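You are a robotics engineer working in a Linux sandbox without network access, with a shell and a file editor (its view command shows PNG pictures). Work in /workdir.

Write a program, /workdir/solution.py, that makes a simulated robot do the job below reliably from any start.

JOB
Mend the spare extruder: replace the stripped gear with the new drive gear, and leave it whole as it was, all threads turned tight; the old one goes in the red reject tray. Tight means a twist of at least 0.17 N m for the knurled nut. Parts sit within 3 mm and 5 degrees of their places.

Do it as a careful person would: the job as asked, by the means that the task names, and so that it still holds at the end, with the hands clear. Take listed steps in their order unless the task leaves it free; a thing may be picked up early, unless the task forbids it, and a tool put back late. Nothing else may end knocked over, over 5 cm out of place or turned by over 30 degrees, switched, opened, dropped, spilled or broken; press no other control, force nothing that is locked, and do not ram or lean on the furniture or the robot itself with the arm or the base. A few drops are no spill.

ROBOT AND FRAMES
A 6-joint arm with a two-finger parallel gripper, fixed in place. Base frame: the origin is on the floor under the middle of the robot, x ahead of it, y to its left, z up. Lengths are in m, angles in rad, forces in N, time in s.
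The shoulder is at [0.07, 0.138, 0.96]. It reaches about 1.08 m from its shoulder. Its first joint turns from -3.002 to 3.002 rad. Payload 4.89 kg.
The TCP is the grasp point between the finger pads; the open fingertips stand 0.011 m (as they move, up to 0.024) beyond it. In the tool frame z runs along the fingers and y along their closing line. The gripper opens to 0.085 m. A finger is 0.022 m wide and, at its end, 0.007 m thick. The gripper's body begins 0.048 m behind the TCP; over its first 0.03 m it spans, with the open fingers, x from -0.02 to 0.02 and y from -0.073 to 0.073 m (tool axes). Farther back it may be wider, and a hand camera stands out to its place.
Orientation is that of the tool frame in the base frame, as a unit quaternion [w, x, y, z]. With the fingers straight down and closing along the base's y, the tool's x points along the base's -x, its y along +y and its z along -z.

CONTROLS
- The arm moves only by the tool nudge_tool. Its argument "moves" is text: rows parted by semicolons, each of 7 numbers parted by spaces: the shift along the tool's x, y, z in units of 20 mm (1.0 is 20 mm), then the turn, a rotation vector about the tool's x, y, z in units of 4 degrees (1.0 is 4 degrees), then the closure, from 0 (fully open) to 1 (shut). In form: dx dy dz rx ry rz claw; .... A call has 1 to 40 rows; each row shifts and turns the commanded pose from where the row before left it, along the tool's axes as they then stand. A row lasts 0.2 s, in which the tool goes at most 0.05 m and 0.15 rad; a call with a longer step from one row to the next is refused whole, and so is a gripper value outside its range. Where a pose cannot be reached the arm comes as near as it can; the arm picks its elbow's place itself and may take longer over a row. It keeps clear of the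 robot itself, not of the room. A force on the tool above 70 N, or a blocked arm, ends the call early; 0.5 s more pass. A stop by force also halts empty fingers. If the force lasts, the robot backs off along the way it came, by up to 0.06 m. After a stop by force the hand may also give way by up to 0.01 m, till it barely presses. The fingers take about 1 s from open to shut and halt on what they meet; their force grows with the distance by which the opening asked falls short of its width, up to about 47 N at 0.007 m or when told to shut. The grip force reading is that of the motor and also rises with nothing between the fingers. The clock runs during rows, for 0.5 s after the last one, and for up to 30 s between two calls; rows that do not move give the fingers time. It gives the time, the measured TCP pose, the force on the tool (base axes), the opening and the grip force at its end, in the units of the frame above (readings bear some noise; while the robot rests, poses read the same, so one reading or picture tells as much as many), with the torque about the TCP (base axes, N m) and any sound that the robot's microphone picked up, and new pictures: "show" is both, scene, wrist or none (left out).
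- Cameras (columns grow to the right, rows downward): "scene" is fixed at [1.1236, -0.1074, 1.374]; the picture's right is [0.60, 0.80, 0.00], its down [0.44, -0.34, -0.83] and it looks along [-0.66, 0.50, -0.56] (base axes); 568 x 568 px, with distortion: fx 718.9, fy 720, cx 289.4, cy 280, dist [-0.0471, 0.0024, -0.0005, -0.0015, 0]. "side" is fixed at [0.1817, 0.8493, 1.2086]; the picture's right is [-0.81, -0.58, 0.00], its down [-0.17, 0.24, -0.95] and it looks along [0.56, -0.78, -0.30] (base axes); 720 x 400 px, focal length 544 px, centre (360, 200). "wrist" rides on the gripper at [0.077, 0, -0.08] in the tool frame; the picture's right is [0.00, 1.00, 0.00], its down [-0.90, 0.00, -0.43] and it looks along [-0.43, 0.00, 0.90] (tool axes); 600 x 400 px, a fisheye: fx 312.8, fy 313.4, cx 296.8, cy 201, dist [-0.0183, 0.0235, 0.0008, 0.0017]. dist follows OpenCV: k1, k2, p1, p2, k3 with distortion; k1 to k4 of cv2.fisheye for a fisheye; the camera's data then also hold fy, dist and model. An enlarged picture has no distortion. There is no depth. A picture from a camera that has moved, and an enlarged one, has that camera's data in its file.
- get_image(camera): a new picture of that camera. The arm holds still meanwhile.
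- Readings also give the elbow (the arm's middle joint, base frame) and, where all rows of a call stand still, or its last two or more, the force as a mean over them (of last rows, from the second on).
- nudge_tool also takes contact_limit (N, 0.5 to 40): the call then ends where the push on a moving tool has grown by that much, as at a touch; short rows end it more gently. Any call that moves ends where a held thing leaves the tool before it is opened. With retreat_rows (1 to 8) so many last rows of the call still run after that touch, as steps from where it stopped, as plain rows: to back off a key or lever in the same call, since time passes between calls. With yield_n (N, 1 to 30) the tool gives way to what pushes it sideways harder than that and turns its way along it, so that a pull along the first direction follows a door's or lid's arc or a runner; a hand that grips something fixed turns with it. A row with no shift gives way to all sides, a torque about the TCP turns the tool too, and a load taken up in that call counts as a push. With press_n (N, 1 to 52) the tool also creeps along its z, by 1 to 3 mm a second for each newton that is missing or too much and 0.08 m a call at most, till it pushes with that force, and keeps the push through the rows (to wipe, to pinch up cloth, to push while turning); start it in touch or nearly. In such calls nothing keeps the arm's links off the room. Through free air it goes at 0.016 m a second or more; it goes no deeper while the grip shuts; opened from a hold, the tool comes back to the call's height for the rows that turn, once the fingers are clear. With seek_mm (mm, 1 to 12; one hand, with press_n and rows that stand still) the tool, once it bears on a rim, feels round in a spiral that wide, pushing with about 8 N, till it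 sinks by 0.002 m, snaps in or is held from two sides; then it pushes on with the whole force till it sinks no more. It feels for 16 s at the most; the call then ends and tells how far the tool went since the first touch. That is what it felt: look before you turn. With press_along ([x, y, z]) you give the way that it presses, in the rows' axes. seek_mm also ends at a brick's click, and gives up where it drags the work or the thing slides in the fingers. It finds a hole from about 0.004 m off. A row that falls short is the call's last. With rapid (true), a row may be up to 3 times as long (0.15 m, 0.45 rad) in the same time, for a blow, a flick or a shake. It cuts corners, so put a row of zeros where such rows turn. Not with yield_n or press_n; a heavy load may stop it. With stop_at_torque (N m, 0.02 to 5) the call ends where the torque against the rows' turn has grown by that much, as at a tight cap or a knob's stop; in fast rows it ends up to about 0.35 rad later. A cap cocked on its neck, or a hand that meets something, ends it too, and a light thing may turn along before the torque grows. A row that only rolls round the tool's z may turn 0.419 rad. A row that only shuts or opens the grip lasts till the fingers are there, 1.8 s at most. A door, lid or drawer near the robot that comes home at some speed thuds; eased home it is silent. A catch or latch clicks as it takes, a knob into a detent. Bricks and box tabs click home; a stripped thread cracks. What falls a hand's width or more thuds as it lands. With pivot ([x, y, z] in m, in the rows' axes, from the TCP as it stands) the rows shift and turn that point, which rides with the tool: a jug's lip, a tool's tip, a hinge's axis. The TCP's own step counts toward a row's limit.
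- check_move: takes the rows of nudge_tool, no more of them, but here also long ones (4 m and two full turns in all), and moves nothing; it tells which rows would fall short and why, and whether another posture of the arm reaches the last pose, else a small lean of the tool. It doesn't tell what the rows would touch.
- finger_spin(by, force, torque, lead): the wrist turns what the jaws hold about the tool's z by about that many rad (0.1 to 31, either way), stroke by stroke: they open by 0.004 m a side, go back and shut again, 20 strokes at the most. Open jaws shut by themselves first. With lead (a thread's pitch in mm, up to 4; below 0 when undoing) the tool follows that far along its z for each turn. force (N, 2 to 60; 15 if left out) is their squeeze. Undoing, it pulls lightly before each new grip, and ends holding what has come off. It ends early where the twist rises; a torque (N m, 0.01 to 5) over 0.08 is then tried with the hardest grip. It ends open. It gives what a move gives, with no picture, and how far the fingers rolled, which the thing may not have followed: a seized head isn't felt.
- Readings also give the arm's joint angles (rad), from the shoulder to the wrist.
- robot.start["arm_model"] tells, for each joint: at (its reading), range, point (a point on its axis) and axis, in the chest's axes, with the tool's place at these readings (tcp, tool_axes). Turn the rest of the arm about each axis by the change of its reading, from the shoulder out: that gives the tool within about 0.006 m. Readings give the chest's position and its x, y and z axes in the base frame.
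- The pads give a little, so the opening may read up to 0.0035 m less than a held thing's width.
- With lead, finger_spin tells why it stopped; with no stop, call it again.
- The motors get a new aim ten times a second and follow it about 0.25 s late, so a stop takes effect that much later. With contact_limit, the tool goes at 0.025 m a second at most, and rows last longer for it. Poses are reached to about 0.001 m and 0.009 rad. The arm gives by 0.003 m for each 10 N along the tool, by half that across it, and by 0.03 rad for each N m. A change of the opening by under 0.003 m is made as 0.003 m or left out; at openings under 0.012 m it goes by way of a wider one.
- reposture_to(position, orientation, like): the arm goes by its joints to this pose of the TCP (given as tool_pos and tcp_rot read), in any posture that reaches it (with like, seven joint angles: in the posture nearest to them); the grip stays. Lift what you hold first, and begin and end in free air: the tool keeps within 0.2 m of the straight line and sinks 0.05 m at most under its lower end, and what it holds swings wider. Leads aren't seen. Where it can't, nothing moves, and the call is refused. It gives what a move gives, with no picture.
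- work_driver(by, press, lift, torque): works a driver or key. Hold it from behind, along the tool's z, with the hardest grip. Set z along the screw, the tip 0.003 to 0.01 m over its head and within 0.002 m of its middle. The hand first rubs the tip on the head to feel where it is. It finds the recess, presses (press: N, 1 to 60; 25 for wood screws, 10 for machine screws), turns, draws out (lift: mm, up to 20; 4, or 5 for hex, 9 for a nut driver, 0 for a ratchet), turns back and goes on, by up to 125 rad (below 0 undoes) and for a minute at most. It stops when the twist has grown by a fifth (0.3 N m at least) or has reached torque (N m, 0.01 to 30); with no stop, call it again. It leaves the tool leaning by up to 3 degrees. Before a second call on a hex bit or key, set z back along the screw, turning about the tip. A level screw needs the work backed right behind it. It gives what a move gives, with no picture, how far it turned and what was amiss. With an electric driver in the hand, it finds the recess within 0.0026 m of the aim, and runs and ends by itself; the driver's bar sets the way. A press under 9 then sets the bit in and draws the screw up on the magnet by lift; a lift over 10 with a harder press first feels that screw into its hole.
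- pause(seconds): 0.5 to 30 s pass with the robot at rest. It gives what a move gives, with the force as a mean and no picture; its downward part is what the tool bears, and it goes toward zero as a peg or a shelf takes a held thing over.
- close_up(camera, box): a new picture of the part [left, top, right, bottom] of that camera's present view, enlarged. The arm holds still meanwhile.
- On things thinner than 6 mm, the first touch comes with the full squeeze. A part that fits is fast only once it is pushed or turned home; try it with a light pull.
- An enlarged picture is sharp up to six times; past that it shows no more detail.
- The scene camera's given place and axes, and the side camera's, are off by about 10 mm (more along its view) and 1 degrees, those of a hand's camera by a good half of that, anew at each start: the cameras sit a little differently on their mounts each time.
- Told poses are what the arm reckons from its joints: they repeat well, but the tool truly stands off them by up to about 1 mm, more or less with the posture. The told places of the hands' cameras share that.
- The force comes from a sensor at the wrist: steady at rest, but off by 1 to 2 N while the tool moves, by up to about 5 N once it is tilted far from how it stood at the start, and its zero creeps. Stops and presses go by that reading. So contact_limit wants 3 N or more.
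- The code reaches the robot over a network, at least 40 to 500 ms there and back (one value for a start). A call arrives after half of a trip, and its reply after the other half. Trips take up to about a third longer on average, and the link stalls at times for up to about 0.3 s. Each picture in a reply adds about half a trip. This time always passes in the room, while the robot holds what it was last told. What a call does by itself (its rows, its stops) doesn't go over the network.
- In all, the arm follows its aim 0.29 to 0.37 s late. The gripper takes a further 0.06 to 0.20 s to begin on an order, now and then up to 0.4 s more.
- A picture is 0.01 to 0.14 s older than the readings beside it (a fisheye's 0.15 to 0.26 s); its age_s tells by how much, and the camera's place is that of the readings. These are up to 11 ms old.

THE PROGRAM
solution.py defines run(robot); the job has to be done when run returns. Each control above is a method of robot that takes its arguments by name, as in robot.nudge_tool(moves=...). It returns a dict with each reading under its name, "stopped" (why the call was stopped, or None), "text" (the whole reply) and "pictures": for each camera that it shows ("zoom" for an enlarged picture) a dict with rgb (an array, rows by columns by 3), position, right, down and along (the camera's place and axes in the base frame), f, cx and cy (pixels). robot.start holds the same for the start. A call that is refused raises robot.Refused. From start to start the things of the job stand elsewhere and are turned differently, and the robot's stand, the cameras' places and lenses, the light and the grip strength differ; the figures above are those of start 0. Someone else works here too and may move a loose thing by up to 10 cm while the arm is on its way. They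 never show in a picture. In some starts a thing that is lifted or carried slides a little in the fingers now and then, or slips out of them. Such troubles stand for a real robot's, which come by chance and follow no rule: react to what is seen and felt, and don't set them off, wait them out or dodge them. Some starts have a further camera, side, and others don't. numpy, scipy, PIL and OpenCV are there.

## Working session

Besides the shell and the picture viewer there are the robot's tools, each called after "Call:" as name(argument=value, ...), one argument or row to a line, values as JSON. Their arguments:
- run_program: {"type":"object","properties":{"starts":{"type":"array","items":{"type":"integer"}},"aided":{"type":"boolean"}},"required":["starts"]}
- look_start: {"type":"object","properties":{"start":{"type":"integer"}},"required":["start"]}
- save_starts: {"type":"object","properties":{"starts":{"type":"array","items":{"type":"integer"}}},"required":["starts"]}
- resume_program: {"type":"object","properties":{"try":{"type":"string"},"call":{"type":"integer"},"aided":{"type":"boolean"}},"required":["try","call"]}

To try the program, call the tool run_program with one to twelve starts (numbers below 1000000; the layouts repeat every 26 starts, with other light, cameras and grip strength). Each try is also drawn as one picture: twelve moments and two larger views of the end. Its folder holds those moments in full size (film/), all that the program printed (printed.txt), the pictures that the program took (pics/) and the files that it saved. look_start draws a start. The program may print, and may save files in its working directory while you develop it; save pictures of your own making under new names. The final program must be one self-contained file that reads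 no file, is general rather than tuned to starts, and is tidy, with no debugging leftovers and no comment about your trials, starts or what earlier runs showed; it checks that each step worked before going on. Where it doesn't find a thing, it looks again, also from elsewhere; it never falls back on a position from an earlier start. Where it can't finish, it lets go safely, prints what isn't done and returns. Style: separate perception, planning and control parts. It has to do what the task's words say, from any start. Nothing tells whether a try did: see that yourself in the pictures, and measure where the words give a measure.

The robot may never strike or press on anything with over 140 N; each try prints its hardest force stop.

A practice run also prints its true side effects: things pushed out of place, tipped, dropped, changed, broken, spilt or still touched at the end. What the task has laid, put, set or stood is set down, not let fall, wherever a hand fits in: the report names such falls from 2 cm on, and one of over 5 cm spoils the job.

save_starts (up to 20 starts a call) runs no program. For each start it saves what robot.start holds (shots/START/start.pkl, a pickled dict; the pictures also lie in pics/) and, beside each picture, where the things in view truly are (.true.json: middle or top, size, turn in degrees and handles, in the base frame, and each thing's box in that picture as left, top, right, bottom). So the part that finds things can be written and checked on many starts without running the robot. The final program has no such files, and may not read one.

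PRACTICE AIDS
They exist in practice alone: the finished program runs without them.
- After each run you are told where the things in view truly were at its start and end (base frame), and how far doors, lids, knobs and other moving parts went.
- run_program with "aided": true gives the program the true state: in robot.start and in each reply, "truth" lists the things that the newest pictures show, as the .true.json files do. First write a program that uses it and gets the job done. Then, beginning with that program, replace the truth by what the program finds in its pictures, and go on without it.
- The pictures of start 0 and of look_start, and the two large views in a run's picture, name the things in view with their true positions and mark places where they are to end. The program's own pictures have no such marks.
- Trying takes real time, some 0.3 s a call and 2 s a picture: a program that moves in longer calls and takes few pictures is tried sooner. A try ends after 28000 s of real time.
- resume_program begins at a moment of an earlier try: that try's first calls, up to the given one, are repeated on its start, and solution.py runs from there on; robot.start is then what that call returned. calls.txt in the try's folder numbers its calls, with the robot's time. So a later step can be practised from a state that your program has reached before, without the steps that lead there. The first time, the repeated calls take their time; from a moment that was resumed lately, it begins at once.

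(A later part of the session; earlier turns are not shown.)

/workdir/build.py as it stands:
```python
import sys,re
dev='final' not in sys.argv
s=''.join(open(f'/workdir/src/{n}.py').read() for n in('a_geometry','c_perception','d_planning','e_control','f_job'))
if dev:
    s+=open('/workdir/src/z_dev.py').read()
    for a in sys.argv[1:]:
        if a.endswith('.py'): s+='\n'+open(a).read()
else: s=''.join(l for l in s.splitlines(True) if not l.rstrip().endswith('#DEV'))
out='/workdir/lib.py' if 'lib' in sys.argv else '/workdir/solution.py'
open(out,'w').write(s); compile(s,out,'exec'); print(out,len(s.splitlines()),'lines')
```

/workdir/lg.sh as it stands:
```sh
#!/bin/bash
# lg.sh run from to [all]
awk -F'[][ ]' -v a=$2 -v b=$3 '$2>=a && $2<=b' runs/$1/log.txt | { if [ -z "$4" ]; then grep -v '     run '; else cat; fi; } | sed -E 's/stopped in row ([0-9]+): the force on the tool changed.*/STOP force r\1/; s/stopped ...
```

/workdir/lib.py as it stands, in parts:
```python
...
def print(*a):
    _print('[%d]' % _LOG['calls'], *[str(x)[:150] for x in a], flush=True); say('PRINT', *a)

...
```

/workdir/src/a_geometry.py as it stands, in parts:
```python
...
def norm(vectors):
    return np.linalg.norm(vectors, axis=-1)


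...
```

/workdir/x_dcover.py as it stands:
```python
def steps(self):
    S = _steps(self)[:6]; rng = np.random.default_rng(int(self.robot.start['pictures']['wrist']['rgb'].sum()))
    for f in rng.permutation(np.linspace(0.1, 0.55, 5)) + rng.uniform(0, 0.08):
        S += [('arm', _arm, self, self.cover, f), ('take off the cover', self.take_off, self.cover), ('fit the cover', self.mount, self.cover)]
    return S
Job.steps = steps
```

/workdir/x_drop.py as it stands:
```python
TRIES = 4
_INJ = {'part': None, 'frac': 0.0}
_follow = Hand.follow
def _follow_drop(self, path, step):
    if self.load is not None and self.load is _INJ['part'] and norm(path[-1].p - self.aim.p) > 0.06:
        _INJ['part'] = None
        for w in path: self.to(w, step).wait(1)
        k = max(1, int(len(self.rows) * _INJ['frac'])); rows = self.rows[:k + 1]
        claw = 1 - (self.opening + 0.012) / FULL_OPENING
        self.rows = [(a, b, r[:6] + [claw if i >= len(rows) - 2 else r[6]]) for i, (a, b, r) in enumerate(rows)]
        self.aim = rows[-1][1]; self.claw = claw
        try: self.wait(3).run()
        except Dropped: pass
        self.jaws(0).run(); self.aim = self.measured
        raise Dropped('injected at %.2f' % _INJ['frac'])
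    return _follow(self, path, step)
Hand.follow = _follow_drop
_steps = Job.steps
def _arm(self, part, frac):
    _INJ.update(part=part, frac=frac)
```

```bash
cd /workdir && cat runs/039_start12*/log.txt | grep -E "  (confirm|find|hold) " | python3 -c "
import sys,re,collections
import numpy as np
D=collections.defaultdict(list)
for l in sys.stdin:
    m=re.search(r'  (confirm|find|hold) ([a-z ]+?) (\[|\d)',l)
    s=re.search(r' (\d\.\d\d) true-seen \[(.*?)\]',l)
    if not s: continue
    e=np.array(s.group(2).split(),float)
    n=m.group(2).replace('first ','').replace('second ','')
    D[m.group(1),n].append((float(s.group(1)),np.linalg.norm(e[:2]),l[:8]))
for k,v in sorted(D.items()):
    good=sorted(x[0] for x in v if x[1]<5); bad=sorted(x[0] for x in v if x[1]>=5)
    print(k,len(good),good[:6],'| bad',bad[-6:])
"
```

```text
('confirm', 'extruder') 52 [0.54, 0.55, 0.55, 0.57, 0.58, 0.59] | bad [0.68, 0.69]
('confirm', 'gear cover') 16 [0.71, 0.72, 0.72, 0.72, 0.73, 0.73] | bad []
('confirm', 'knurled nut') 39 [0.58, 0.59, 0.62, 0.63, 0.64, 0.65] | bad [0.07]
('confirm', 'new drive gear') 6 [0.6, 0.6, 0.62, 0.64, 0.64, 0.66] | bad []
('confirm', 'reject tray') 6 [0.64, 0.65, 0.67, 0.67, 0.68, 0.69] | bad []
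('confirm', 'stripped gear') 12 [0.48, 0.61, 0.62, 0.64, 0.64, 0.64] | bad []
('find', 'extruder') 4 [0.57, 0.57, 0.67, 0.67] | bad []
('find', 'gear cover') 8 [0.7, 0.71, 0.71, 0.72, 0.72, 0.73] | bad []
('find', 'knurled nut') 14 [0.57, 0.66, 0.68, 0.7, 0.71, 0.71] | bad [0.13]
('find', 'new drive gear') 12 [0.51, 0.56, 0.58, 0.59, 0.6, 0.6] | bad [0.13]
('find', 'reject tray') 6 [0.65, 0.67, 0.68, 0.68, 0.71, 0.71] | bad [0.35]
('find', 'stripped gear') 1 [0.68] | bad []
('hold', 'gear cover') 23 [0.63, 0.64, 0.65, 0.65, 0.66, 0.66] | bad []
('hold', 'knurled nut') 41 [0.57, 0.57, 0.59, 0.59, 0.59, 0.59] | bad []
('hold', 'new drive gear') 12 [0.45, 0.47, 0.48, 0.49, 0.49, 0.49] | bad []
('hold', 'stripped gear') 12 [0.45, 0.46, 0.47, 0.47, 0.49, 0.49] | bad []
```

```bash
cd /workdir && python3 build.py x_drop.py x_dcover.py
```

```text
/workdir/solution.py 2253 lines
```

Call:
run_program(
  starts=[126,127,128,129],
  aided=true,
)

```text
start 126: the program ran to its end; ended at 1338 s after 621 calls; force stops 0; side effects: none; picture: runs/040_start126/film.png
truly, at the start (base frame, m): spare extruder middle [0.733, 0.336, 0.868], turned -44.0 degrees; motor pinion middle [0.71, 0.364, 0.889], turned -26.0 degrees; new drive gear middle [0.712, 0.549, 0.839], turned 135.0 degrees; gear cover middle [0.735, 0.339, 0.91], turned -44.0 degrees; knurled nut middle [0.693, 0.381, 0.916], turned -44.0 degrees; knurled nut middle [0.778, 0.297, 0.916], turned -44.0 degrees; stripped gear middle [0.735, 0.339, 0.89], turned -44.0 degrees; red reject tray top [0.569, 0.463, 0.824], turned -45.0 degrees; red reject tray middle [0.569, 0.463, 0.832], turned -45.0 degrees
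truly, at the end (base frame, m): spare extruder middle [0.733, 0.336, 0.868], turned -44.0 degrees; motor pinion middle [0.709, 0.364, 0.889], turned -27.0 degrees; new drive gear middle [0.712, 0.549, 0.839], turned 135.0 degrees; gear cover middle [0.735, 0.338, 0.91], turned -45.0 degrees; knurled nut middle [0.769, 0.482, 0.827], turned -36.0 degrees; knurled nut middle [0.879, 0.199, 0.827], turned 142.0 degrees; stripped gear middle [0.735, 0.339, 0.89], turned -44.0 degrees; red reject tray top [0.569, 0.463, 0.824], turned -45.0 degrees; red reject tray middle [0.569, 0.463, 0.832], turned -45.0 degrees; parts board middle [0.655, 0.557, 0.829], turned -43.0 degrees; printer plug middle [0.932, 0.565, 0.867], turned -45.0 degrees; lamp plug middle [1.013, 0.483, 0.867], turned -45.0 degrees; dryer plug middle [0.85, 0.646, 0.867], turned -45.0 degrees; lamp head middle [1.098, 0.237, 0.977], turned to -0.0 degrees (shut 0.0, open 60.0); spray bottle trigger middle [0.666, 0.737, 1.0], turned to -0.0 degrees (shut 0.0, open 20.0); alcohol spray bottle middle [0.693, 0.722, 0.932], turned -31.0 degrees
truly, parts that move: lamp head turns from 0 (shut) to 60 (open) degrees: -0 at the start, -0 to -0 on the way, -0 at the end; lamp neck turns from 0 (shut) to 50 (open) degrees: -0.1 at the start, -0.1 to -0.1 on the way, -0.1 at the end; spray bottle trigger turns from 0 (shut) to 20 (open) degrees: -0 at the start, -0 to -0 on the way, -0 at the end; lamp switch turns from -12 (shut) to 12 (open) degrees: -12 at the start, -12 to -12 on the way, -12 at the end
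[146] While trying to take off the cover: injected at 0.47
[218] While trying to take off the cover: injected at 0.35
[311] While trying to take off the cover: injected at 0.58
[391] While trying to take off the cover: injected at 0.13
[506] While trying to take off the cover: injected at 0.24
[621] The extruder is mended.

start 127: the program ran to its end; ended at 988 s after 522 calls; force stops 0; side effects: none; picture: runs/040_start127/film.png
truly, at the start (base frame, m): spare extruder middle [0.792, 0.323, 0.868], turned -5.0 degrees; motor pinion middle [0.757, 0.33, 0.889], turned 13.0 degrees; new drive gear middle [0.804, 0.544, 0.839], turned 11.0 degrees; gear cover middle [0.793, 0.326, 0.91], turned -5.0 degrees; knurled nut middle [0.733, 0.332, 0.916], turned -5.0 degrees; knurled nut middle [0.853, 0.321, 0.916], turned -5.0 degrees; stripped gear middle [0.793, 0.326, 0.89], turned -5.0 degrees; red reject tray top [0.605, 0.428, 0.824], turned -45.0 degrees; red reject tray middle [0.605, 0.428, 0.832], turned -45.0 degrees
truly, at the end (base frame, m): spare extruder middle [0.792, 0.323, 0.868], turned -5.0 degrees; motor pinion middle [0.757, 0.33, 0.889], turned 13.0 degrees; new drive gear middle [0.804, 0.544, 0.839], turned 11.0 degrees; gear cover middle [0.875, 0.262, 0.84], turned -28.0 degrees; knurled nut middle [0.804, 0.438, 0.827], turned -2.0 degrees; knurled nut middle [0.903, 0.148, 0.827], turned -19.0 degrees; stripped gear middle [0.793, 0.327, 0.89], turned -5.0 degrees; red reject tray top [0.605, 0.428, 0.824], turned -45.0 degrees; lamp head middle [1.134, 0.201, 0.977], turned to -0.0 degrees (shut 0.0, open 60.0); lamp plug middle [1.049, 0.448, 0.867], turned -45.0 degrees; printer plug middle [0.967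, 0.529, 0.867], turned -45.0 degrees; parts board middle [0.753, 0.531, 0.829], turned -47.0 degrees; red reject tray middle [0.605, 0.428, 0.832], turned -45.0 degrees; dryer plug middle [0.886, 0.61, 0.867], turned -45.0 degrees; lamp neck middle [1.223, 0.119, 0.986], turned to -0.1 degrees (shut 0.0, open 50.0)
truly, parts that move: lamp head turns from 0 (shut) to 60 (open) degrees: -0 at the start, -0 to -0 on the way, -0 at the end; spray bottle trigger turns from 0 (shut) to 20 (open) degrees: -0 at the start, -0 to -0 on the way, -0 at the end; lamp neck turns from 0 (shut) to 50 (open) degrees: -0.1 at the start, -0.1 to -0.1 on the way, -0.1 at the end
[140] While trying to take off the cover: stopped in row 7: the held thing left the tool; the commanded pose is now the measured one
[221] While trying to take off the cover: injected at 0.12
[343] While trying to take off the cover: injected at 0.45
[371] While trying to take off the cover: the fingers closed to 17 mm instead of 26 mm
[446] While trying to take off the cover: injected at 0.34
[474] While trying to take off the cover: the fingers closed to 20 mm instead of 26 mm
[496] While trying to take off the cover: the fingers closed to 19 mm instead of 26 mm
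[517] While trying to take off the cover: the fingers closed to 20 mm instead of 26 mm
[522] Not done: take off the cover; fit the cover; arm; take off the cover; fit the cover; arm; take off the cover; fit the cover

start 128: the program ran to its end; ended at 1196 s after 617 calls; force stops 0; side effects: none; picture: runs/040_start128/film.png
truly, at the start (base frame, m): spare extruder middle [0.914, 0.204, 0.868], turned -11.0 degrees; motor pinion middle [0.879, 0.214, 0.889], turned 7.0 degrees; new drive gear middle [0.869, 0.41, 0.83], turned -107.0 degrees; gear cover middle [0.914, 0.207, 0.91], turned -11.0 degrees; knurled nut middle [0.855, 0.218, 0.916], turned -11.0 degrees; knurled nut middle [0.973, 0.196, 0.916], turned -11.0 degrees; stripped gear middle [0.914, 0.207, 0.89], turned -11.0 degrees; red reject tray top [0.675, 0.286, 0.824], turned -45.0 degrees; red reject tray middle [0.675, 0.286, 0.832], turned -45.0 degrees
truly, at the end (base frame, m): spare extruder middle [0.854, 0.199, 0.868], turned -11.0 degrees; motor pinion middle [0.819, 0.209, 0.889], turned -2.0 degrees; new drive gear middle [0.869, 0.41, 0.83], turned -107.0 degrees; gear cover middle [0.855, 0.203, 0.91], turned -10.0 degrees; knurled nut middle [0.876, 0.323, 0.827], turned -4.0 degrees; knurled nut middle [0.925, 0.009, 0.827], turned -20.0 degrees; stripped gear middle [0.854, 0.202, 0.89], turned -8.0 degrees; red reject tray top [0.68, 0.277, 0.824], turned -38.0 degrees; parts board middle [0.785, 0.369, 0.829], turned -43.0 degrees; red reject tray middle [0.68, 0.277, 0.832], turned -38.0 degrees; printer plug middle [1.038, 0.387, 0.867], turned -45.0 degrees; lamp plug middle [1.119, 0.306, 0.867], turned -45.0 degrees; dryer plug middle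 [0.957, 0.469, 0.867], turned -45.0 degrees; spray bottle trigger middle [0.773, 0.56, 1.0], turned to -0.0 degrees (shut 0.0, open 20.0); alcohol spray bottle middle [0.799, 0.544, 0.932], turned -31.0 degrees; lamp head middle [1.205, 0.06, 0.977], turned to -0.0 degrees (shut 0.0, open 60.0)
truly, parts that move: lamp head turns from 0 (shut) to 60 (open) degrees: -0 at the start, -0 to -0 on the way, -0 at the end; spray bottle trigger turns from 0 (shut) to 20 (open) degrees: -0 at the start, -0 to -0 on the way, -0 at the end
[154] While trying to take off the cover: injected at 0.13
[279] While trying to take off the cover: injected at 0.36
[371] While trying to take off the cover: injected at 0.58
[450] While trying to take off the cover: injected at 0.47
[523] While trying to take off the cover: injected at 0.25
[617] The extruder is mended.

start 129: the program ran to its end; ended at 1304 s after 624 calls; force stops 0; side effects: none; picture: runs/040_start129/film.png
truly, at the start (base frame, m): spare extruder middle [0.742, 0.452, 0.868], turned -17.0 degrees; motor pinion middle [0.708, 0.466, 0.889], turned 1.0 degrees; new drive gear middle [0.527, 0.511, 0.83], turned 139.0 degrees; gear cover middle [0.743, 0.456, 0.91], turned -17.0 degrees; knurled nut middle [0.685, 0.473, 0.916], turned -17.0 degrees; knurled nut middle [0.8, 0.438, 0.916], turned -17.0 degrees; stripped gear middle [0.743, 0.456, 0.89], turned -17.0 degrees; red reject tray top [0.428, 0.605, 0.824], turned -45.0 degrees; red reject tray middle [0.428, 0.605, 0.832], turned -45.0 degrees
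truly, at the end (base frame, m): spare extruder middle [0.742, 0.452, 0.868], turned -17.0 degrees; motor pinion middle [0.709, 0.466, 0.889], turned 0.0 degrees; new drive gear middle [0.527, 0.511, 0.83], turned 139.0 degrees; gear cover middle [0.744, 0.456, 0.91], turned -17.0 degrees; knurled nut middle [0.601, 0.484, 0.827], turned -17.0 degrees; knurled nut middle [0.802, 0.324, 0.827], turned -13.0 degrees; stripped gear middle [0.743, 0.455, 0.89], turned -18.0 degrees; red reject tray top [0.428, 0.605, 0.824], turned -45.0 degrees; lamp head middle [0.957, 0.378, 0.977], turned to -0.0 degrees (shut 0.0, open 60.0); lamp plug middle [0.872, 0.624, 0.867], turned -45.0 degrees; printer plug middle [0.791, 0.706, 0.867], turned -45.0 degrees; lamp neck middle [1.046, 0.296, 0.986], turned to -0.1 degrees (shut 0.0, open 50.0); dryer plug middle [0.709, 0.787, 0.867], turned -45.0 degrees; masking tape middle [1.025, 0.742, 1.112], turned -45.0 degrees; usb stick middle [1.089, 0.679, 1.104], turned 35.0 degrees; desk lamp middle [1.054, 0.31, 0.882], turned -45.0 degrees
truly, parts that move: lamp head turns from 0 (shut) to 60 (open) degrees: -0 at the start, -0 to -0 on the way, -0 at the end; lamp neck turns from 0 (shut) to 50 (open) degrees: -0.1 at the start, -0.1 to -0.1 on the way, -0.1 at the end; lamp switch turns from -12 (shut) to 12 (open) degrees: -12 at the start, -12 to -12 on the way, -12 at the end; spray bottle trigger turns from 0 (shut) to 20 (open) degrees: -0 at the start, -0 to -0 on the way, -0 at the end
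[145] While trying to take off the cover: injected at 0.48
[216] While trying to take off the cover: injected at 0.14
[345] While trying to take off the cover: injected at 0.25
[375] While trying to take off the cover: the fingers closed to 17 mm instead of 26 mm
[452] While trying to take off the cover: injected at 0.59
[527] While trying to take off the cover: injected at 0.37
[624] The extruder is mended.
```

```bash
cd /workdir && ./lg.sh 040_start127 343 375; echo ...; ./lg.sh 040_start127 446 522; echo; ./lg.sh 040_start129 345 400; ls runs/040_start127/fit4[4-9]* runs/040_start127/fit5*; grep -n "COVER" src/a_geometry.py src/c_perception.py | head -20
```

```text
[343 673.6] PRINT While trying to take off the cover: injected at 0.45 
[351 689.1] roll 0 tilt 0 0.60 231 
[351 689.1] find extruder [0.793 0.328 0.867] [0.7927 0.3265 0.8193] tilt 0.0 0.60 true-seen [-0.7 -3.5 0.6] tilt 0 yaw -5.0
[364 707.1] roll 0 tilt 5 0.17 -21 
[364 707.1] roll 180 tilt 163 0.21 12 
[364 707.1] roll 90 tilt 77 0.24 8 
[364 707.1] roll 122 tilt 121 0.65 200 
[364 707.1] find gear cover [0.843 0.229 0.838] [0.8418 0.222 0.8359] tilt 121.2 0.65 true-seen [ 0.1 -0.2 -0.6] tilt 121 yaw -2.0
[369 718.4] confirm gear cover [-0.1 0.1 0. ] 0.65 true-seen [ 0.2 -0.2 -0.6] tilt 121 yaw -2.0
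[369 718.4] grasp gear cover w 0.0256 cost 2.23 lean 1 yaw -2 
[371 722.7] PRINT While trying to take off the cover: the fingers closed to 17 mm instead of 26 mm 
...
[446 854.6] PRINT While trying to take off the cover: injected at 0.34 
[454 868.6] roll 0 tilt 0 0.58 228 
[454 868.6] find extruder [0.793 0.326 0.867] [0.7928 0.3262 0.8193] tilt 0.0 0.58 true-seen [-0.8 -3.2 0.6] tilt 0 yaw -5.0
[468 888.0] roll 0 tilt 20 0.60 211 
[468 888.0] roll 180 tilt 160 0.76 235 
[468 888.0] find gear cover [0.857 0.253 0.838] [0.8609 0.2501 0.8508] tilt 160.2 0.76 true-seen [-0.2 0.1 0.1] tilt 161 yaw -18.0
[472 896.9] confirm gear cover [-0.6 -0.2 0. ] 0.70 true-seen [0.4 0.4 0.1] tilt 161 yaw -18.0
[472 896.9] grasp gear cover w 0.0256 cost 2.23 lean 60 yaw -29 
[474 901.4] PRINT While trying to take off the cover: the fingers closed to 20 mm instead of 26 mm 
[484 918.3] roll 0 tilt 0 0.59 226 
[484 918.3] find extruder [0.793 0.326 0.867] [0.7928 0.3261 0.8193] tilt 0.0 0.59 true-seen [-0.8 -3.1 0.6] tilt 0 yaw -5.0
[490 927.2] roll 0 tilt 19 0.59 182 
[490 927.2] roll 180 tilt 161 0.78 206 
[490 927.2] find gear cover [0.858 0.251 0.843] [0.8632 0.2551 0.8503] tilt 161.2 0.78 true-seen [ 0.5 -0.5 -0.4] tilt 161 yaw -21.0
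[494 935.3] confirm gear cover [-0.2 0.4 0. ] 0.74 true-seen [ 0.6 -0.9 -0.4] tilt 161 yaw -21.0
[494 935.3] grasp gear cover w 0.0256 cost 2.23 lean 56 yaw -30 
[496 939.7] PRINT While trying to take off the cover: the fingers closed to 19 mm instead of 26 mm 
[505 956.0] roll 0 tilt 0 0.57 219 
[505 956.0] find extruder [0.793 0.326 0.867] [0.7927 0.3264 0.8193] tilt 0.0 0.57 true-seen [-0.7 -3.4 0.6] tilt 0 yaw -5.0
[510 963.5] roll 0 tilt 18 0.59 165 
[510 963.5] roll 180 tilt 162 0.81 195 
[510 963.5] find gear cover [0.86 0.256 0.842] [0.8694 0.2585 0.8484] tilt 161.9 0.81 true-seen [0.2 0.3 0.5] tilt 162 yaw -25.0
[515 972.9] confirm gear cover [0.6 0.7 0. ] 0.76 true-seen [-0.4 -0.4 0.5] tilt 162 yaw -25.0
[515 972.9] grasp gear cover w 0.0256 cost 2.23 lean 54 yaw -33 
[517 977.4] PRINT While trying to take off the cover: the fingers closed to 20 mm instead of 26 mm 
[522 988.2] PRINT Not done: take off the cover; fit the cover; arm; take off the cover; fit the cover; arm; take off the cover; fit the cover 

[345 762.5] PRINT While trying to take off the cover: injected at 0.25 
[354 779.1] roll 0 tilt 0 0.62 245 
[354 779.1] find extruder [0.743 0.456 0.868] [0.7428 0.4553 0.8197] tilt 0.0 0.62 true-seen [-0.8 -3.3 0.2] tilt 0 yaw -17.0
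[369 803.8] roll 0 tilt 14 0.29 32 
[369 803.8] roll 180 tilt 161 0.42 69 
[369 803.8] roll 90 tilt 121 0.74 221 
[369 803.8] find gear cover [0.749 0.602 0.838] [0.7474 0.6014 0.8358] tilt 120.8 0.74 true-seen [-0.6 0. -0.5] tilt 121 yaw -60.0
[373 816.6] confirm gear cover [-0.2 0.3 0. ] 0.69 true-seen [-0.5 -0.3 -0.5] tilt 121 yaw -60.0
[373 816.6] grasp gear cover w 0.0256 cost 2.27 lean 1 yaw -61 
[375 821.7] PRINT While trying to take off the cover: the fingers closed to 17 mm instead of 26 mm 
[385 842.0] roll 0 tilt 0 0.63 257 
[385 842.0] find extruder [0.743 0.455 0.868] [0.7429 0.4558 0.8197] tilt 0.0 0.63 true-seen [-0.9 -3.8 0.2] tilt 0 yaw -17.0
[392 854.1] roll 0 tilt 3 0.13 -43 
[392 854.1] roll 180 tilt 174 0.15 -15 
[392 854.1] roll 90 tilt 90 0.59 193 
[392 854.1] find gear cover [0.753 0.605 0.831] [0.7443 0.6002 0.834 ] tilt 89.8 0.59 true-seen [ 0.4 -0.2 0. ] tilt 90 yaw -61.0
[397 866.1] confirm gear cover [ 0.2 -0. 0. ] 0.68 true-seen [ 0.2 -0.2 0. ] tilt 90 yaw -61.0
[397 866.1] grasp gear cover w 0.007 cost 1.03 lean 20 yaw -61 
runs/040_start127/fit440.jpg
runs/040_start127/fit444.jpg
runs/040_start127/fit454.jpg
runs/040_start127/fit468.jpg
runs/040_start127/fit472.jpg
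runs/040_start127/fit484.jpg
runs/040_start127/fit490.jpg
runs/040_start127/fit494.jpg
runs/040_start127/fit505.jpg
runs/040_start127/fit510.jpg
runs/040_start127/fit515.jpg
src/a_geometry.py:194:GEAR_SEAT, COVER_SEAT, NUT_SEAT, NUT_HEIGHT = 60, 82, 89, 14
src/a_geometry.py:207:        shape.prism(circle(7, side * STUD_X), 57, COVER_SEAT, foot=False)
src/a_geometry.py:208:        shape.rim(circle(2, side * STUD_X), STUD_TIP).solid(circle(3, side * STUD_X), COVER_SEAT, STUD_TIP - 1)
src/a_geometry.py:275:COVER = Kind(cover_shape(), np.pi, (0, 180, 90, 122, 30, 60, 150), (
src/c_perception.py:355:            (COVER.shape, frame @ level(UP * COVER_SEAT * MM))]
src/c_perception.py:374:    cover = frame @ level(UP * COVER_SEAT * MM)
src/c_perception.py:375:    shape = COVER.shape.carrying([(shape, cover.inv @ pose) for shape, pose in assembly(frame) if shape is NUT.shape])
src/c_perception.py:380:    places = np.array([pose.p for pose in seen]) - UP * COVER_SEAT * MM
```

```bash
cd /workdir && sed -n 1,310p src/a_geometry.py
```

```text
"""Mend the spare extruder: swap its stripped gear for the new one and close it up again.

The file has five parts: geometry (poses and the parts' shapes), perception (pictures to poses),
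planning (grasps, places and paths), control (guarded motions) and the job itself.
Lengths are in metres, except in the shape definitions, which are in millimetres.
"""
import copy
import functools
import itertools
import re
from dataclasses import dataclass, field, replace

import cv2
import numpy as np
from scipy import ndimage
from scipy.spatial.transform import Rotation

MM = 1e-3
DEG = np.pi / 180
EX, EY, UP = np.eye(3)


class Trouble(Exception):
    """A step did not work."""


class Dropped(Trouble):
    """The held part left the fingers."""


class Bumped(Trouble):
    """The hand met something where none was expected."""


# ======================================================================================
# Geometry
# ======================================================================================

def rot(vector):
    return Rotation.from_rotvec(np.array(vector, float)).as_matrix()


def rotvec(matrix):
    return Rotation.from_matrix(matrix).as_rotvec()


def norm(vectors):
    return np.linalg.norm(vectors, axis=-1)


def unit(vectors):
    return vectors / np.maximum(norm(vectors), 1e-12)[..., None]


def heading(angle):
    return np.array([np.cos(angle), np.sin(angle), 0.0])


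def wrap(angle, period=2 * np.pi):
    return (angle + period / 2) % period - period / 2


def grid(*axes):
    return np.stack(np.meshgrid(*axes, indexing="ij"), -1).reshape(-1, len(axes))


@dataclass(frozen=True, eq=False)
class Pose:
    """A rigid transform; calling it maps points."""
    R: np.ndarray
    p: np.ndarray

    def __matmul__(self, other):
        return Pose(self.R @ other.R, self.R @ other.p + self.p)

    def __call__(self, points):
        return np.asarray(points) @ self.R.T + self.p

    def shifted(self, shift):
        return Pose(self.R, self.p + shift)

    @property
    def inv(self):
        return Pose(self.R.T, -self.R.T @ self.p)

    @property
    def yaw(self):
        return np.arctan2(self.R[1, 0], self.R[0, 0])

    @property
    def tilt(self):
        return np.arccos(np.clip(self.R[2, 2], -1, 1))


def level(position=(0, 0, 0), yaw=0.0):
    return Pose(rot(UP * yaw), np.array(position, float))


def circle(radius, x=0.0, y=0.0, lobes=0, depth=0.0):
    count = 6 * lobes or int(np.clip(radius * 4, 16, 60))
    angle = np.arange(count) * 2 * np.pi / count
    radius = radius - depth * (1 - np.cos(lobes * angle)) / 2
    return np.c_[x + radius * np.cos(angle), y + radius * np.sin(angle)]


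def oblong(length, width, x=0.0, y=0.0):
    return np.array([[1, 1], [-1, 1], [-1, -1], [1, -1]]) * [length / 2, width / 2] + [x, y]


def side_normals(outline):
    along = np.roll(outline, -1, 0) - outline
    return unit(np.c_[along[:, 1], -along[:, 0], np.zeros(len(along))])


class Shape:
    """A rigid thing as edge samples to match with pictures, and convex solids that hide or collide."""

    def __init__(self, spacing=2.5):
        self.spacing = spacing
        self.edges = np.zeros((0, 4, 3))        # point, tangent and the two faces' normals
        self.outline_only = np.zeros(0, bool)   # a seam of a round wall shows only as its silhouette
        self.solids = []
        self.skin = np.zeros((0, 3))            # points along the solids' edges

    def _edge(self, start, end, normal1, normal2, outline_only=False):
        count = max(1, round(norm(end - start) / self.spacing))
        rows = [[(start + t * (end - start)) * MM, unit(end - start), normal1, normal2]
                for t in (np.arange(count) + 0.5) / count]
        self.edges = np.concatenate([self.edges, rows])
        self.outline_only = np.r_[self.outline_only, [outline_only] * count]

    def rim(self, outline, z, facing=1, wall=False):
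        """The edge of a flat face that looks up (facing 1) or down (-1)."""
        for a, b, normal in zip(outline, np.roll(outline, -1, 0), side_normals(outline)):
            self._edge(np.r_[a, z], np.r_[b, z], UP * facing, normal if wall else UP * facing)
        return self

    def wall(self, outline, bottom, top):
        """The upright edges of a wall."""
        normals = side_normals(outline)
        for corner, left, right in zip(outline, normals, np.roll(normals, 1, 0)):
            self._edge(np.r_[corner, bottom], np.r_[corner, top], left, right, len(outline) > 4)
        return self

    def solid(self, outline, bottom, top):
        outline = outline[::max(1, len(outline) // 12)]
        normals = side_normals(outline)
        offsets = np.r_[(normals[:, :2] * outline).sum(1), top, -bottom]
        self.solids.append((np.vstack([normals, UP, -UP]), offsets * MM))
        ring = np.vstack([np.linspace(a, b, int(norm(b - a) / 12) + 1, endpoint=False)
                          for a, b in zip(outline, np.roll(outline, -1, 0))])
        for z in np.linspace(bottom, top, int((top - bottom) / 20) + 2):
            self.skin = np.vstack([self.skin, np.c_[ring, np.full(len(ring), z)] * MM])
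        return self

    def prism(self, outline, bottom, top, foot=True):
        self.rim(outline, top, wall=True)
        if foot:
            self.rim(outline, bottom, -1, wall=True)
        return self.wall(outline, bottom, top).solid(outline, bottom, top)

    def carrying(self, riders):
        """A copy that also has the solids of the (shape, pose) riders."""
        whole = copy.copy(self)
        whole.solids = self.solids + [(normals @ pose.R.T, offsets + normals @ pose.R.T @ pose.p)
                                      for shape, pose in riders for normals, offsets in shape.solids]
        return whole

    def middle(self):
        return (self.skin.min(0) + self.skin.max(0)) / 2

    def radius(self):
        return norm(self.skin - self.middle).max()

    def hides(self, points, eye):
        """Which points cannot be seen from the eye (all in this shape's frame)."""
        hidden = np.zeros(len(points), bool)
        for normals, offsets in self.solids:
            gap, rate = offsets - 0.5 * MM - points @ normals.T, (eye - points) @ normals.T
            crossing = gap / np.where(np.abs(rate) < 1e-12, 1e-12, rate)
            enter = np.where(rate <= -1e-12, crossing, 0).max(1, initial=0)
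            leave = np.where(rate > -1e-12, crossing, 1).min(1, initial=1)
            hidden |= enter < leave
        return hidden

    def depth(self, points):
        """How deep each point lies inside; negative outside."""
        return np.max([(offsets - points @ normals.T).min(-1) for normals, offsets in self.solids], 0)


# The assembly's frame has its origin on the bench under the shaft, with x along the studs (mm).
GEAR_SEAT, COVER_SEAT, NUT_SEAT, NUT_HEIGHT = 60, 82, 89, 14
SHAFT_TIP, STUD_TIP, STUD_X = 87.3, 97.2, 60
TRAY_FLOOR = 4
THREAD_PITCH = 1 * MM
TOOTH_PITCH = 2 * np.pi / 26


def frame_shape():
    """The extruder without its loose parts; hot end and pinion are allowed for on either side."""
    shape = Shape(4).prism(oblong(170, 110), 0, 9.8).prism(oblong(143.8, 61.7), 51.5, 57)
    shape.solid(oblong(130, 46), 10, 51.5).solid(oblong(24, 136), 24, 48)
    shape.rim(circle(6.95), GEAR_SEAT).rim(circle(2.85), SHAFT_TIP).solid(circle(4), 57, SHAFT_TIP - 1)
    for side in (1, -1):
        shape.prism(circle(7, side * STUD_X), 57, COVER_SEAT, foot=False)
        shape.rim(circle(2, side * STUD_X), STUD_TIP).solid(circle(3, side * STUD_X), COVER_SEAT, STUD_TIP - 1)
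        shape.solid(circle(8.5, side * 36), 57, 77)
    return shape


def cover_shape():
    shape = Shape(3).prism(oblong(144.1, 28), 0.2, 6.9)
    for x, radius in ((-STUD_X, 3.3), (0, 4.5), (STUD_X, 3.3)):
        shape.rim(circle(radius, x), 7).rim(circle(radius, x), 0, -1)
    for x in (-25, 25):
        shape.prism(oblong(25.4, 15.6, x), 7, 16.5, foot=False)
    return shape


def nut_shape():
    top, knurl = (circle(radius, lobes=12, depth=0.8) for radius in (11.57, 12))
    shape = Shape(2).rim(top, NUT_HEIGHT, wall=True).rim(knurl, 4.4, -1, wall=True)
    shape.rim(circle(4.3), NUT_HEIGHT).rim(circle(4.3), 0, -1).rim(circle(7), 0, -1, wall=True)
    shape.wall(circle(11.85), 4.4, NUT_HEIGHT - 0.4).wall(circle(7), 0, 4)
    return shape.solid(circle(11.4), 4.3, NUT_HEIGHT).solid(circle(7), 0, 4.3)


def gear_shape():
    shape = Shape(2.5).prism(circle(9), 10, 20.6, foot=False).rim(circle(4.35), 20.6).rim(circle(4.35), 0, -1)
    for z, facing in ((10, 1), (0, -1)):
        shape.rim(circle(23.8), z, facing)
        for angle in np.arange(6) * 60 * DEG:
            shape.rim(circle(4.15, *16 * heading(angle)[:2]), z, facing)
    return shape.solid(circle(23.8), 0, 10).solid(circle(27.7), 0.5, 7)


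def tray_shape():
    shape = Shape(4).rim(oblong(119.4, 109.6), 24).rim(oblong(114.5, 104.2), 24)
    shape.solid(oblong(119, 109), 0, TRAY_FLOOR)
    for side in (1, -1):
        shape.solid(oblong(3, 109, side * 58.5), 0, 23.5).solid(oblong(119, 3, 0, side * 53.5), 0, 23.5)
    return shape


@dataclass(frozen=True)
class Jaw:
    """A way to pinch a part (mm, in its frame): where, along which axis, and how far up the pads."""
    point: tuple
    axis: tuple
    width: float
    depth: float
    cost: float = 0.0


@dataclass(frozen=True, eq=False)
class Kind:
    shape: Shape
    symmetry: float         # the turn about its z after which it looks the same
    rolls: tuple = (0,)     # the tilts, in degrees, at which it can come to rest
    jaws: tuple = ()
    scrap: bool = False     # may end either way up

    @property
    def round(self):
        return self.symmetry < np.pi


FRAME = Kind(frame_shape(), np.pi)
TRAY = Kind(tray_shape(), np.pi)
NUT = Kind(nut_shape(), 30 * DEG, (0, 180, 90, 35), (Jaw((0, 0, 9), (0, 1, 0), 24, 4),))
GEAR = Kind(gear_shape(), 60 * DEG, (0, 180, 18, 150, 90, 40),
            (Jaw((0, 0, 15.5), (0, 1, 0), 18, 4.5), Jaw((0, 0, 5), (0, 1, 0), 55, 4, 0.03)))
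COVER = Kind(cover_shape(), np.pi, (0, 180, 90, 122, 30, 60, 150), (
    Jaw((0, 0, 3.5), (0, 1, 0), 28, 2.6),
    *(jaw for x in (25, -25) for jaw in (
        Jaw((x, 0, 3.5), (0, 1, 0), 28, 2.6, 0.03),
        Jaw((x, 0, 12), (1, 0, 0), 25.4, 3.5, 0.09),
        Jaw((2 * x, 0, 3.5), (0, 1, 0), 28, 2.6, 0.2),
        Jaw((x, 0, 8.5), (0, 0, 1), 17, 2, 0.1),
        *(Jaw((x, 11.5 * side, 3.5), (0, 0, 1), 7, 2, 0.2) for side in (1, -1)),
        *(Jaw((x, 3.1 * side, 8.3), (0, 0.53 * side, -0.848), 25.6, 7.2, 0.2) for side in (1, -1))))))


@dataclass(eq=False)
class Part:
    name: str
    kind: Kind
    colour: str = None      # none for bare metal
    seat: Pose = None       # its place on the extruder's frame
    pin: float = 0.0        # how far above the seat the shaft or stud that takes it ends
    last: Pose = None       # where it was last known to be
    there: bool = False     # false while it is held or lost

    @property
    def pose(self):
        return self.last if self.there else None

    @pose.setter
    def pose(self, pose):
        self.last, self.there = pose or self.last, pose is not None

    @property
    def shape(self):
        return self.kind.shape

    @property
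    def middle(self):
        return self.pose(self.shape.middle)
```

```bash
cd /workdir && cat mont.py; python3 - <<'E'
import cv2,numpy as np
ims=[cv2.imread(f'runs/040_start127/fit{n}.jpg') for n in (369,468,472,490,494,515)]
ims=[cv2.resize(i,(520,520)) for i in ims]
cv2.imwrite('v/m.jpg',np.vstack([np.hstack(ims[:3]),np.hstack(ims[3:])]))
E
./lg.sh 040_start127 369 410 all | head -60; ./lg.sh 040_start127 472 476 all
```

```text
import sys, numpy as np, cv2
from PIL import Image
def mont(files,out,cols=3,h=600):
    ims=[]
    for f in files:
        im=np.array(Image.open(f).convert('RGB')) if isinstance(f,str) else f
        if h: im=cv2.resize(im,(int(im.shape[1]*h/im.shape[0]),h),interpolation=cv2.INTER_CUBIC if h>im.shape[0] else cv2.INTER_AREA)
        im=im.copy()
        if isinstance(f,str): cv2.putText(im,'/'.join(f.split('/')[-3:]).replace('/pics',''),(5,18),0,0.5,(255,0,255),1)
        ims.append(im)
    rows=[ims[i:i+cols] for i in range(0,len(ims),cols)]
    rr=[]
    for r in rows:
        H=max(i.shape[0] for i in r)
        rr.append(np.hstack([np.pad(i,((0,H-i.shape[0]),(0,0),(0,0))) for i in r]))
    W=max(r.shape[1] for r in rr)
    Image.fromarray(np.vstack([np.pad(r,((0,0),(0,W-r.shape[1]),(0,0))) for r in rr])).save(out)
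if __name__=='__main__':
    mont(sys.argv[4:],sys.argv[1],int(sys.argv[2]),int(sys.argv[3]))
[369 718.4] confirm gear cover [-0.1 0.1 0. ] 0.65 true-seen [ 0.2 -0.2 -0.6] tilt 121 yaw -2.0
[369 718.4] grasp gear cover w 0.0256 cost 2.23 lean 1 yaw -2 
[370 721.1] run 8 {'cl': 8} 721.1 [0.8169, 0.228, 0.8468] e [-0. 0. -1.2] yaw -1.5 F [-0.3, 0.6, 0.5] Tz 0.01 w 0.0355 0.0 
[371 722.7] run 2 722.7 [0.8172, 0.2279, 0.8506] e [ 0.3 -0.1 2.6] yaw -1.5 F [0.3, -0.2, 6.7] Tz -0.02 w 0.0172 37.9 
[371 722.7] PRINT While trying to take off the cover: the fingers closed to 17 mm instead of 26 mm 
[372 725.2] run 6 725.2 [0.817, 0.2279, 0.8506] e [ 0.1 -0.1 2.6] yaw -1.5 F [0.0, 0.5, 0.2] Tz 0.0 w 0.0299 0.0 
[373 727.2] run 6 {'cl': 15} 727.2 [0.817, 0.2281, 0.8773] e [-0.1 0.6 -0.7] yaw -1.5 F [0.0, 0.5, -0.3] Tz -0.02 w 0.0299 0.0 
[374 729.0] run 1 729.0 [0.817, 0.2281, 0.8773] e [-0.1 0.6 -0.7] yaw -1.5 F [0.0, 0.5, -0.2] Tz -0.02 w 0.0852 0.0 
[375 731.0] run 6 731.0 [0.7986, 0.3027, 0.9448] e [-0. 0.2 -0.4] yaw -1.5 F [-0.3, 0.2, -0.1] Tz -0.03 w 0.0852 0.1 
[376 733.4] run 8 {'cl': 6.0} 733.4 [0.7931, 0.3263, 0.9617] e [ 0.4 -0.2 -0.5] yaw -1.5 F [-0.1, 0.3, 0.0] Tz -0.03 w 0.0852 0.1 
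[378 737.0] run 13 {'cl': 6.0} 737.0 [0.7934, 0.3262, 0.9621] e [ 0.7 -0.3 -0.1] yaw -81.7 F [-0.9, 0.6, 0.0] Tz 0.02 w 0.0852 0.1 
[379 738.4] run 3 738.4 [0.7924, 0.3265, 0.9621] e [-0.3 -0. -0.1] yaw -81.7 F [-0.4, 0.2, 0.1] Tz 0.0 w 0.0852 0.1 
[380 738.4] roll 0 tilt 0 0.59 233 
[380 738.4] find extruder [0.793 0.327 0.867] [0.7928 0.3263 0.8193] tilt 0.0 0.59 true-seen [-0.8 -3.3 0.6] tilt 0 yaw -5.0
[381 740.6] run 4 740.6 [0.8297, 0.2538, 0.9237] e [ 0.2 0.3 -0.1] yaw -81.7 F [-0.7, 0.7, 0.1] Tz 0.0 w 0.0852 0.1 
[382 743.0] run 8 {'cl': 6.0} 743.0 [0.8419, 0.2295, 0.911] e [ 0.1 0.3 -0.1] yaw -81.2 F [-0.3, 0.6, 0.5] Tz 0.02 w 0.0852 0.1 
[383 744.4] run 3 744.4 [0.8418, 0.2295, 0.911] e [-0. 0.3 -0.1] yaw -81.7 F [-0.3, 0.6, 0.3] Tz 0.01 w 0.0852 0.0 
[385 747.5] run 10 {'cl': 6.0} 747.5 [0.8418, 0.2294, 0.911] e [-0. 0.2 -0.1] yaw -141.4 F [-0.3, 1.0, 0.3] Tz 0.0 w 0.0852 0.0 
[386 747.5] roll 0 tilt 6 0.13 -23 
[386 747.5] roll 180 tilt 167 0.15 -21 
[386 747.5] roll 90 tilt 90 0.64 206 
[386 747.5] find gear cover [0.842 0.229 0.832] [0.8418 0.2194 0.8331] tilt 90.1 0.64 true-seen [-0. 0.2 1. ] tilt 90 yaw -2.0
[387 753.0] run 1 753.0 [0.8418, 0.2294, 0.911] e [-0. 0.2 -0.1] yaw -141.4 F [-0.4, 0.8, 0.3] Tz 0.0 w 0.036 0.1 
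[388 754.3] run 3 754.3 [0.8495, 0.2344, 0.903] e [ 0.2 -0. 0.6] yaw -127.0 F [-0.4, 0.4, 0.5] Tz 0.01 w 0.036 0.0 
[389 756.7] run 8 {'cl': 6.0} 756.7 [0.8677, 0.2463, 0.8823] e [ 0.3 -0.2 0.5] yaw -92.0 F [-0.6, 0.3, 0.9] Tz 0.04 w 0.036 0.1 
[390 758.1] run 3 758.1 [0.8677, 0.2463, 0.8824] e [ 0.3 -0.2 0.6] yaw -91.5 F [-0.4, 0.4, 0.6] Tz 0.03 w 0.036 0.1 
[391 758.1] confirm gear cover [-0. -0.3 0. ] 0.65 true-seen [0. 0.6 1. ] tilt 90 yaw -2.0
[391 758.1] grasp gear cover w 0.0254 cost 0.63 lean 10 yaw -92 
[392 760.7] run 8 {'cl': 8} 760.7 [0.8672, 0.2407, 0.8516] e [-0.1 -0.2 -0.6] yaw -91.5 F [-0.3, 0.5, 1.0] Tz 0.04 w 0.036 0.1 
[393 762.7] run 2 762.7 [0.8672, 0.2408, 0.8516] e [-0.1 -0.1 -0.6] yaw -91.5 F [-0.4, 0.5, 0.7] Tz 0.03 w 0.026 37.2 
[394 764.5] run 5 {'cl': 12} 764.5 [0.8673, 0.2409, 0.8677] e [-0. -0. -0.5] yaw -91.5 F [-0.3, 0.6, -0.3] Tz 0.01 w 0.026 37.6 
[395 764.5] in hand: firm [-0.72 -0.69 0. ] 0.69 slid [-0.31 -0.31 -0.38] tip -1.3 0.73 
[395 764.5] hold gear cover 0.73 true-seen [0.3 0.7 0.4] tilt 90 yaw -2.0
[396 768.5] run 13 768.5 [0.9181, 0.1946, 0.8894] e [-0.1 0.3 0.1] yaw -90.1 F [-3.1, 0.5, 0.1] Tz -0.54 w 0.026 38.2 
[397 770.5] run 6 {'cl': 6.0} 770.5 [0.9183, 0.1951, 0.875] e [0.1 0.8 0.7] yaw -90.1 F [-3.0, 0.3, 0.2] Tz -0.49 w 0.026 37.4 
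[398 771.9] run 3 771.9 [0.9177, 0.194, 0.8737] e [-0.5 -0.3 -0.6] yaw -90.0 F [-2.9, 0.6, 0.2] Tz -0.49 w 0.026 37.8 
[399 771.9] in hand: firm [0.68 0.02 0. ] 0.68 slid [ 0.43 -0.08 0.36] tip 1.9 0.69 
[399 771.9] hold gear cover 0.68 true-seen [ 0.5 -0.6 0.7] tilt 13 yaw 0.0
[400 774.7] run 7 {'cl': 5} 774.7 [0.9182, 0.1932, 0.8553] e [ 0.1 -0.8 -1. ] yaw -90.0 F [-2.7, 0.2, 0.0] Tz -0.46 w 0.026 37.9 
[401 776.5] run 5 {'cl': 4} 776.5 [0.9183, 0.1933, 0.8519] e [ 0.2 -0.7 -0.4] yaw -90.0 F [-2.9, 0.3, 0.1] Tz -0.49 w 0.026 37.6 
[401 776.5] laid gear cover height 0.0 
[402 778.2] run 3 778.2 [0.9183, 0.1933, 0.8519] e [ 0.2 -0.7 -0.4] yaw -90.0 F [-3.1, 0.3, 0.3] Tz -0.51 w 0.0355 0.1 
[403 780.0] run 5 780.0 [0.918, 0.1658, 0.8642] e [-0.1 -0.8 -0.4] yaw -89.9 F [-2.6, 0.9, 0.5] Tz -0.49 w 0.0355 0.1 
[404 781.8] run 1 781.8 [0.918, 0.1658, 0.8641] e [-0.1 -0.8 -0.5] yaw -90.0 F [-2.6, 0.8, 0.5] Tz -0.49 w 0.0852 0.0 
[405 784.6] run 10 784.6 [0.8667, 0.1961, 0.9069] e [ 0.4 0.2 -0.8] yaw -89.8 F [-0.8, 0.6, 0.0] Tz -0.03 w 0.0852 0.0 
[406 787.0] run 8 {'cl': 6.0} 787.0 [0.8935, 0.2077, 0.9143] e [ 0.5 -0.2 0.2] yaw -89.8 F [-0.5, 0.4, 0.1] Tz -0.01 w 0.0852 0.0 
[408 790.1] run 10 {'cl': 6.0} 790.1 [0.8928, 0.2078, 0.9136] e [-0.2 -0.1 -0.5] yaw -149.6 F [-0.2, 0.3, 0.2] Tz 0.0 w 0.0852 0.0 
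[409 790.1] roll 0 tilt 0 0.71 273 
[409 790.1] roll 180 tilt 180 0.78 229 
[409 790.1] find gear cover [0.893 0.208 0.835] [0.8932 0.2067 0.8193] tilt 0.4 0.71 true-seen [-0.2 0.3 0.3] tilt 0 yaw 1.0
[409 790.1] == fit the cover 
[410 793.8] run 1 793.8 [0.8928, 0.2078, 0.9136] e [-0.2 -0.1 -0.5] yaw -150.0 F [-0.2, 0.6, 0.2] Tz -0.01 w 0.0384 0.1 
[472 896.9] confirm gear cover [-0.6 -0.2 0. ] 0.70 true-seen [0.4 0.4 0.1] tilt 161 yaw -18.0
[472 896.9] grasp gear cover w 0.0256 cost 2.23 lean 60 yaw -29 
[473 899.6] run 8 {'cl': 8} 899.6 [0.8348, 0.2453, 0.8613] e [0.2 0.9 0.4] yaw -28.6 F [-2.6, 0.3, 0.4] Tz -0.44 w 0.036 0.0 
[474 901.4] run 2 901.4 [0.8346, 0.2439, 0.862] e [ 0. -0.5 1.1] yaw -28.0 F [-1.8, 0.2, 2.8] Tz -0.51 w 0.0196 37.9 
[474 901.4] PRINT While trying to take off the cover: the fingers closed to 20 mm instead of 26 mm 
[475 903.7] run 6 903.7 [0.8348, 0.2447, 0.8608] e [ 0.2 0.3 -0.1] yaw -28.3 F [-2.6, 0.4, 0.8] Tz -0.43 w 0.0304 0.0 
[476 905.7] run 6 {'cl': 15} 905.7 [0.8322, 0.2184, 0.8759] e [ 0.1 -0.1 -0.1] yaw -28.4 F [-2.6, 1.1, 0.1] Tz -0.44 w 0.0304 0.0 
```

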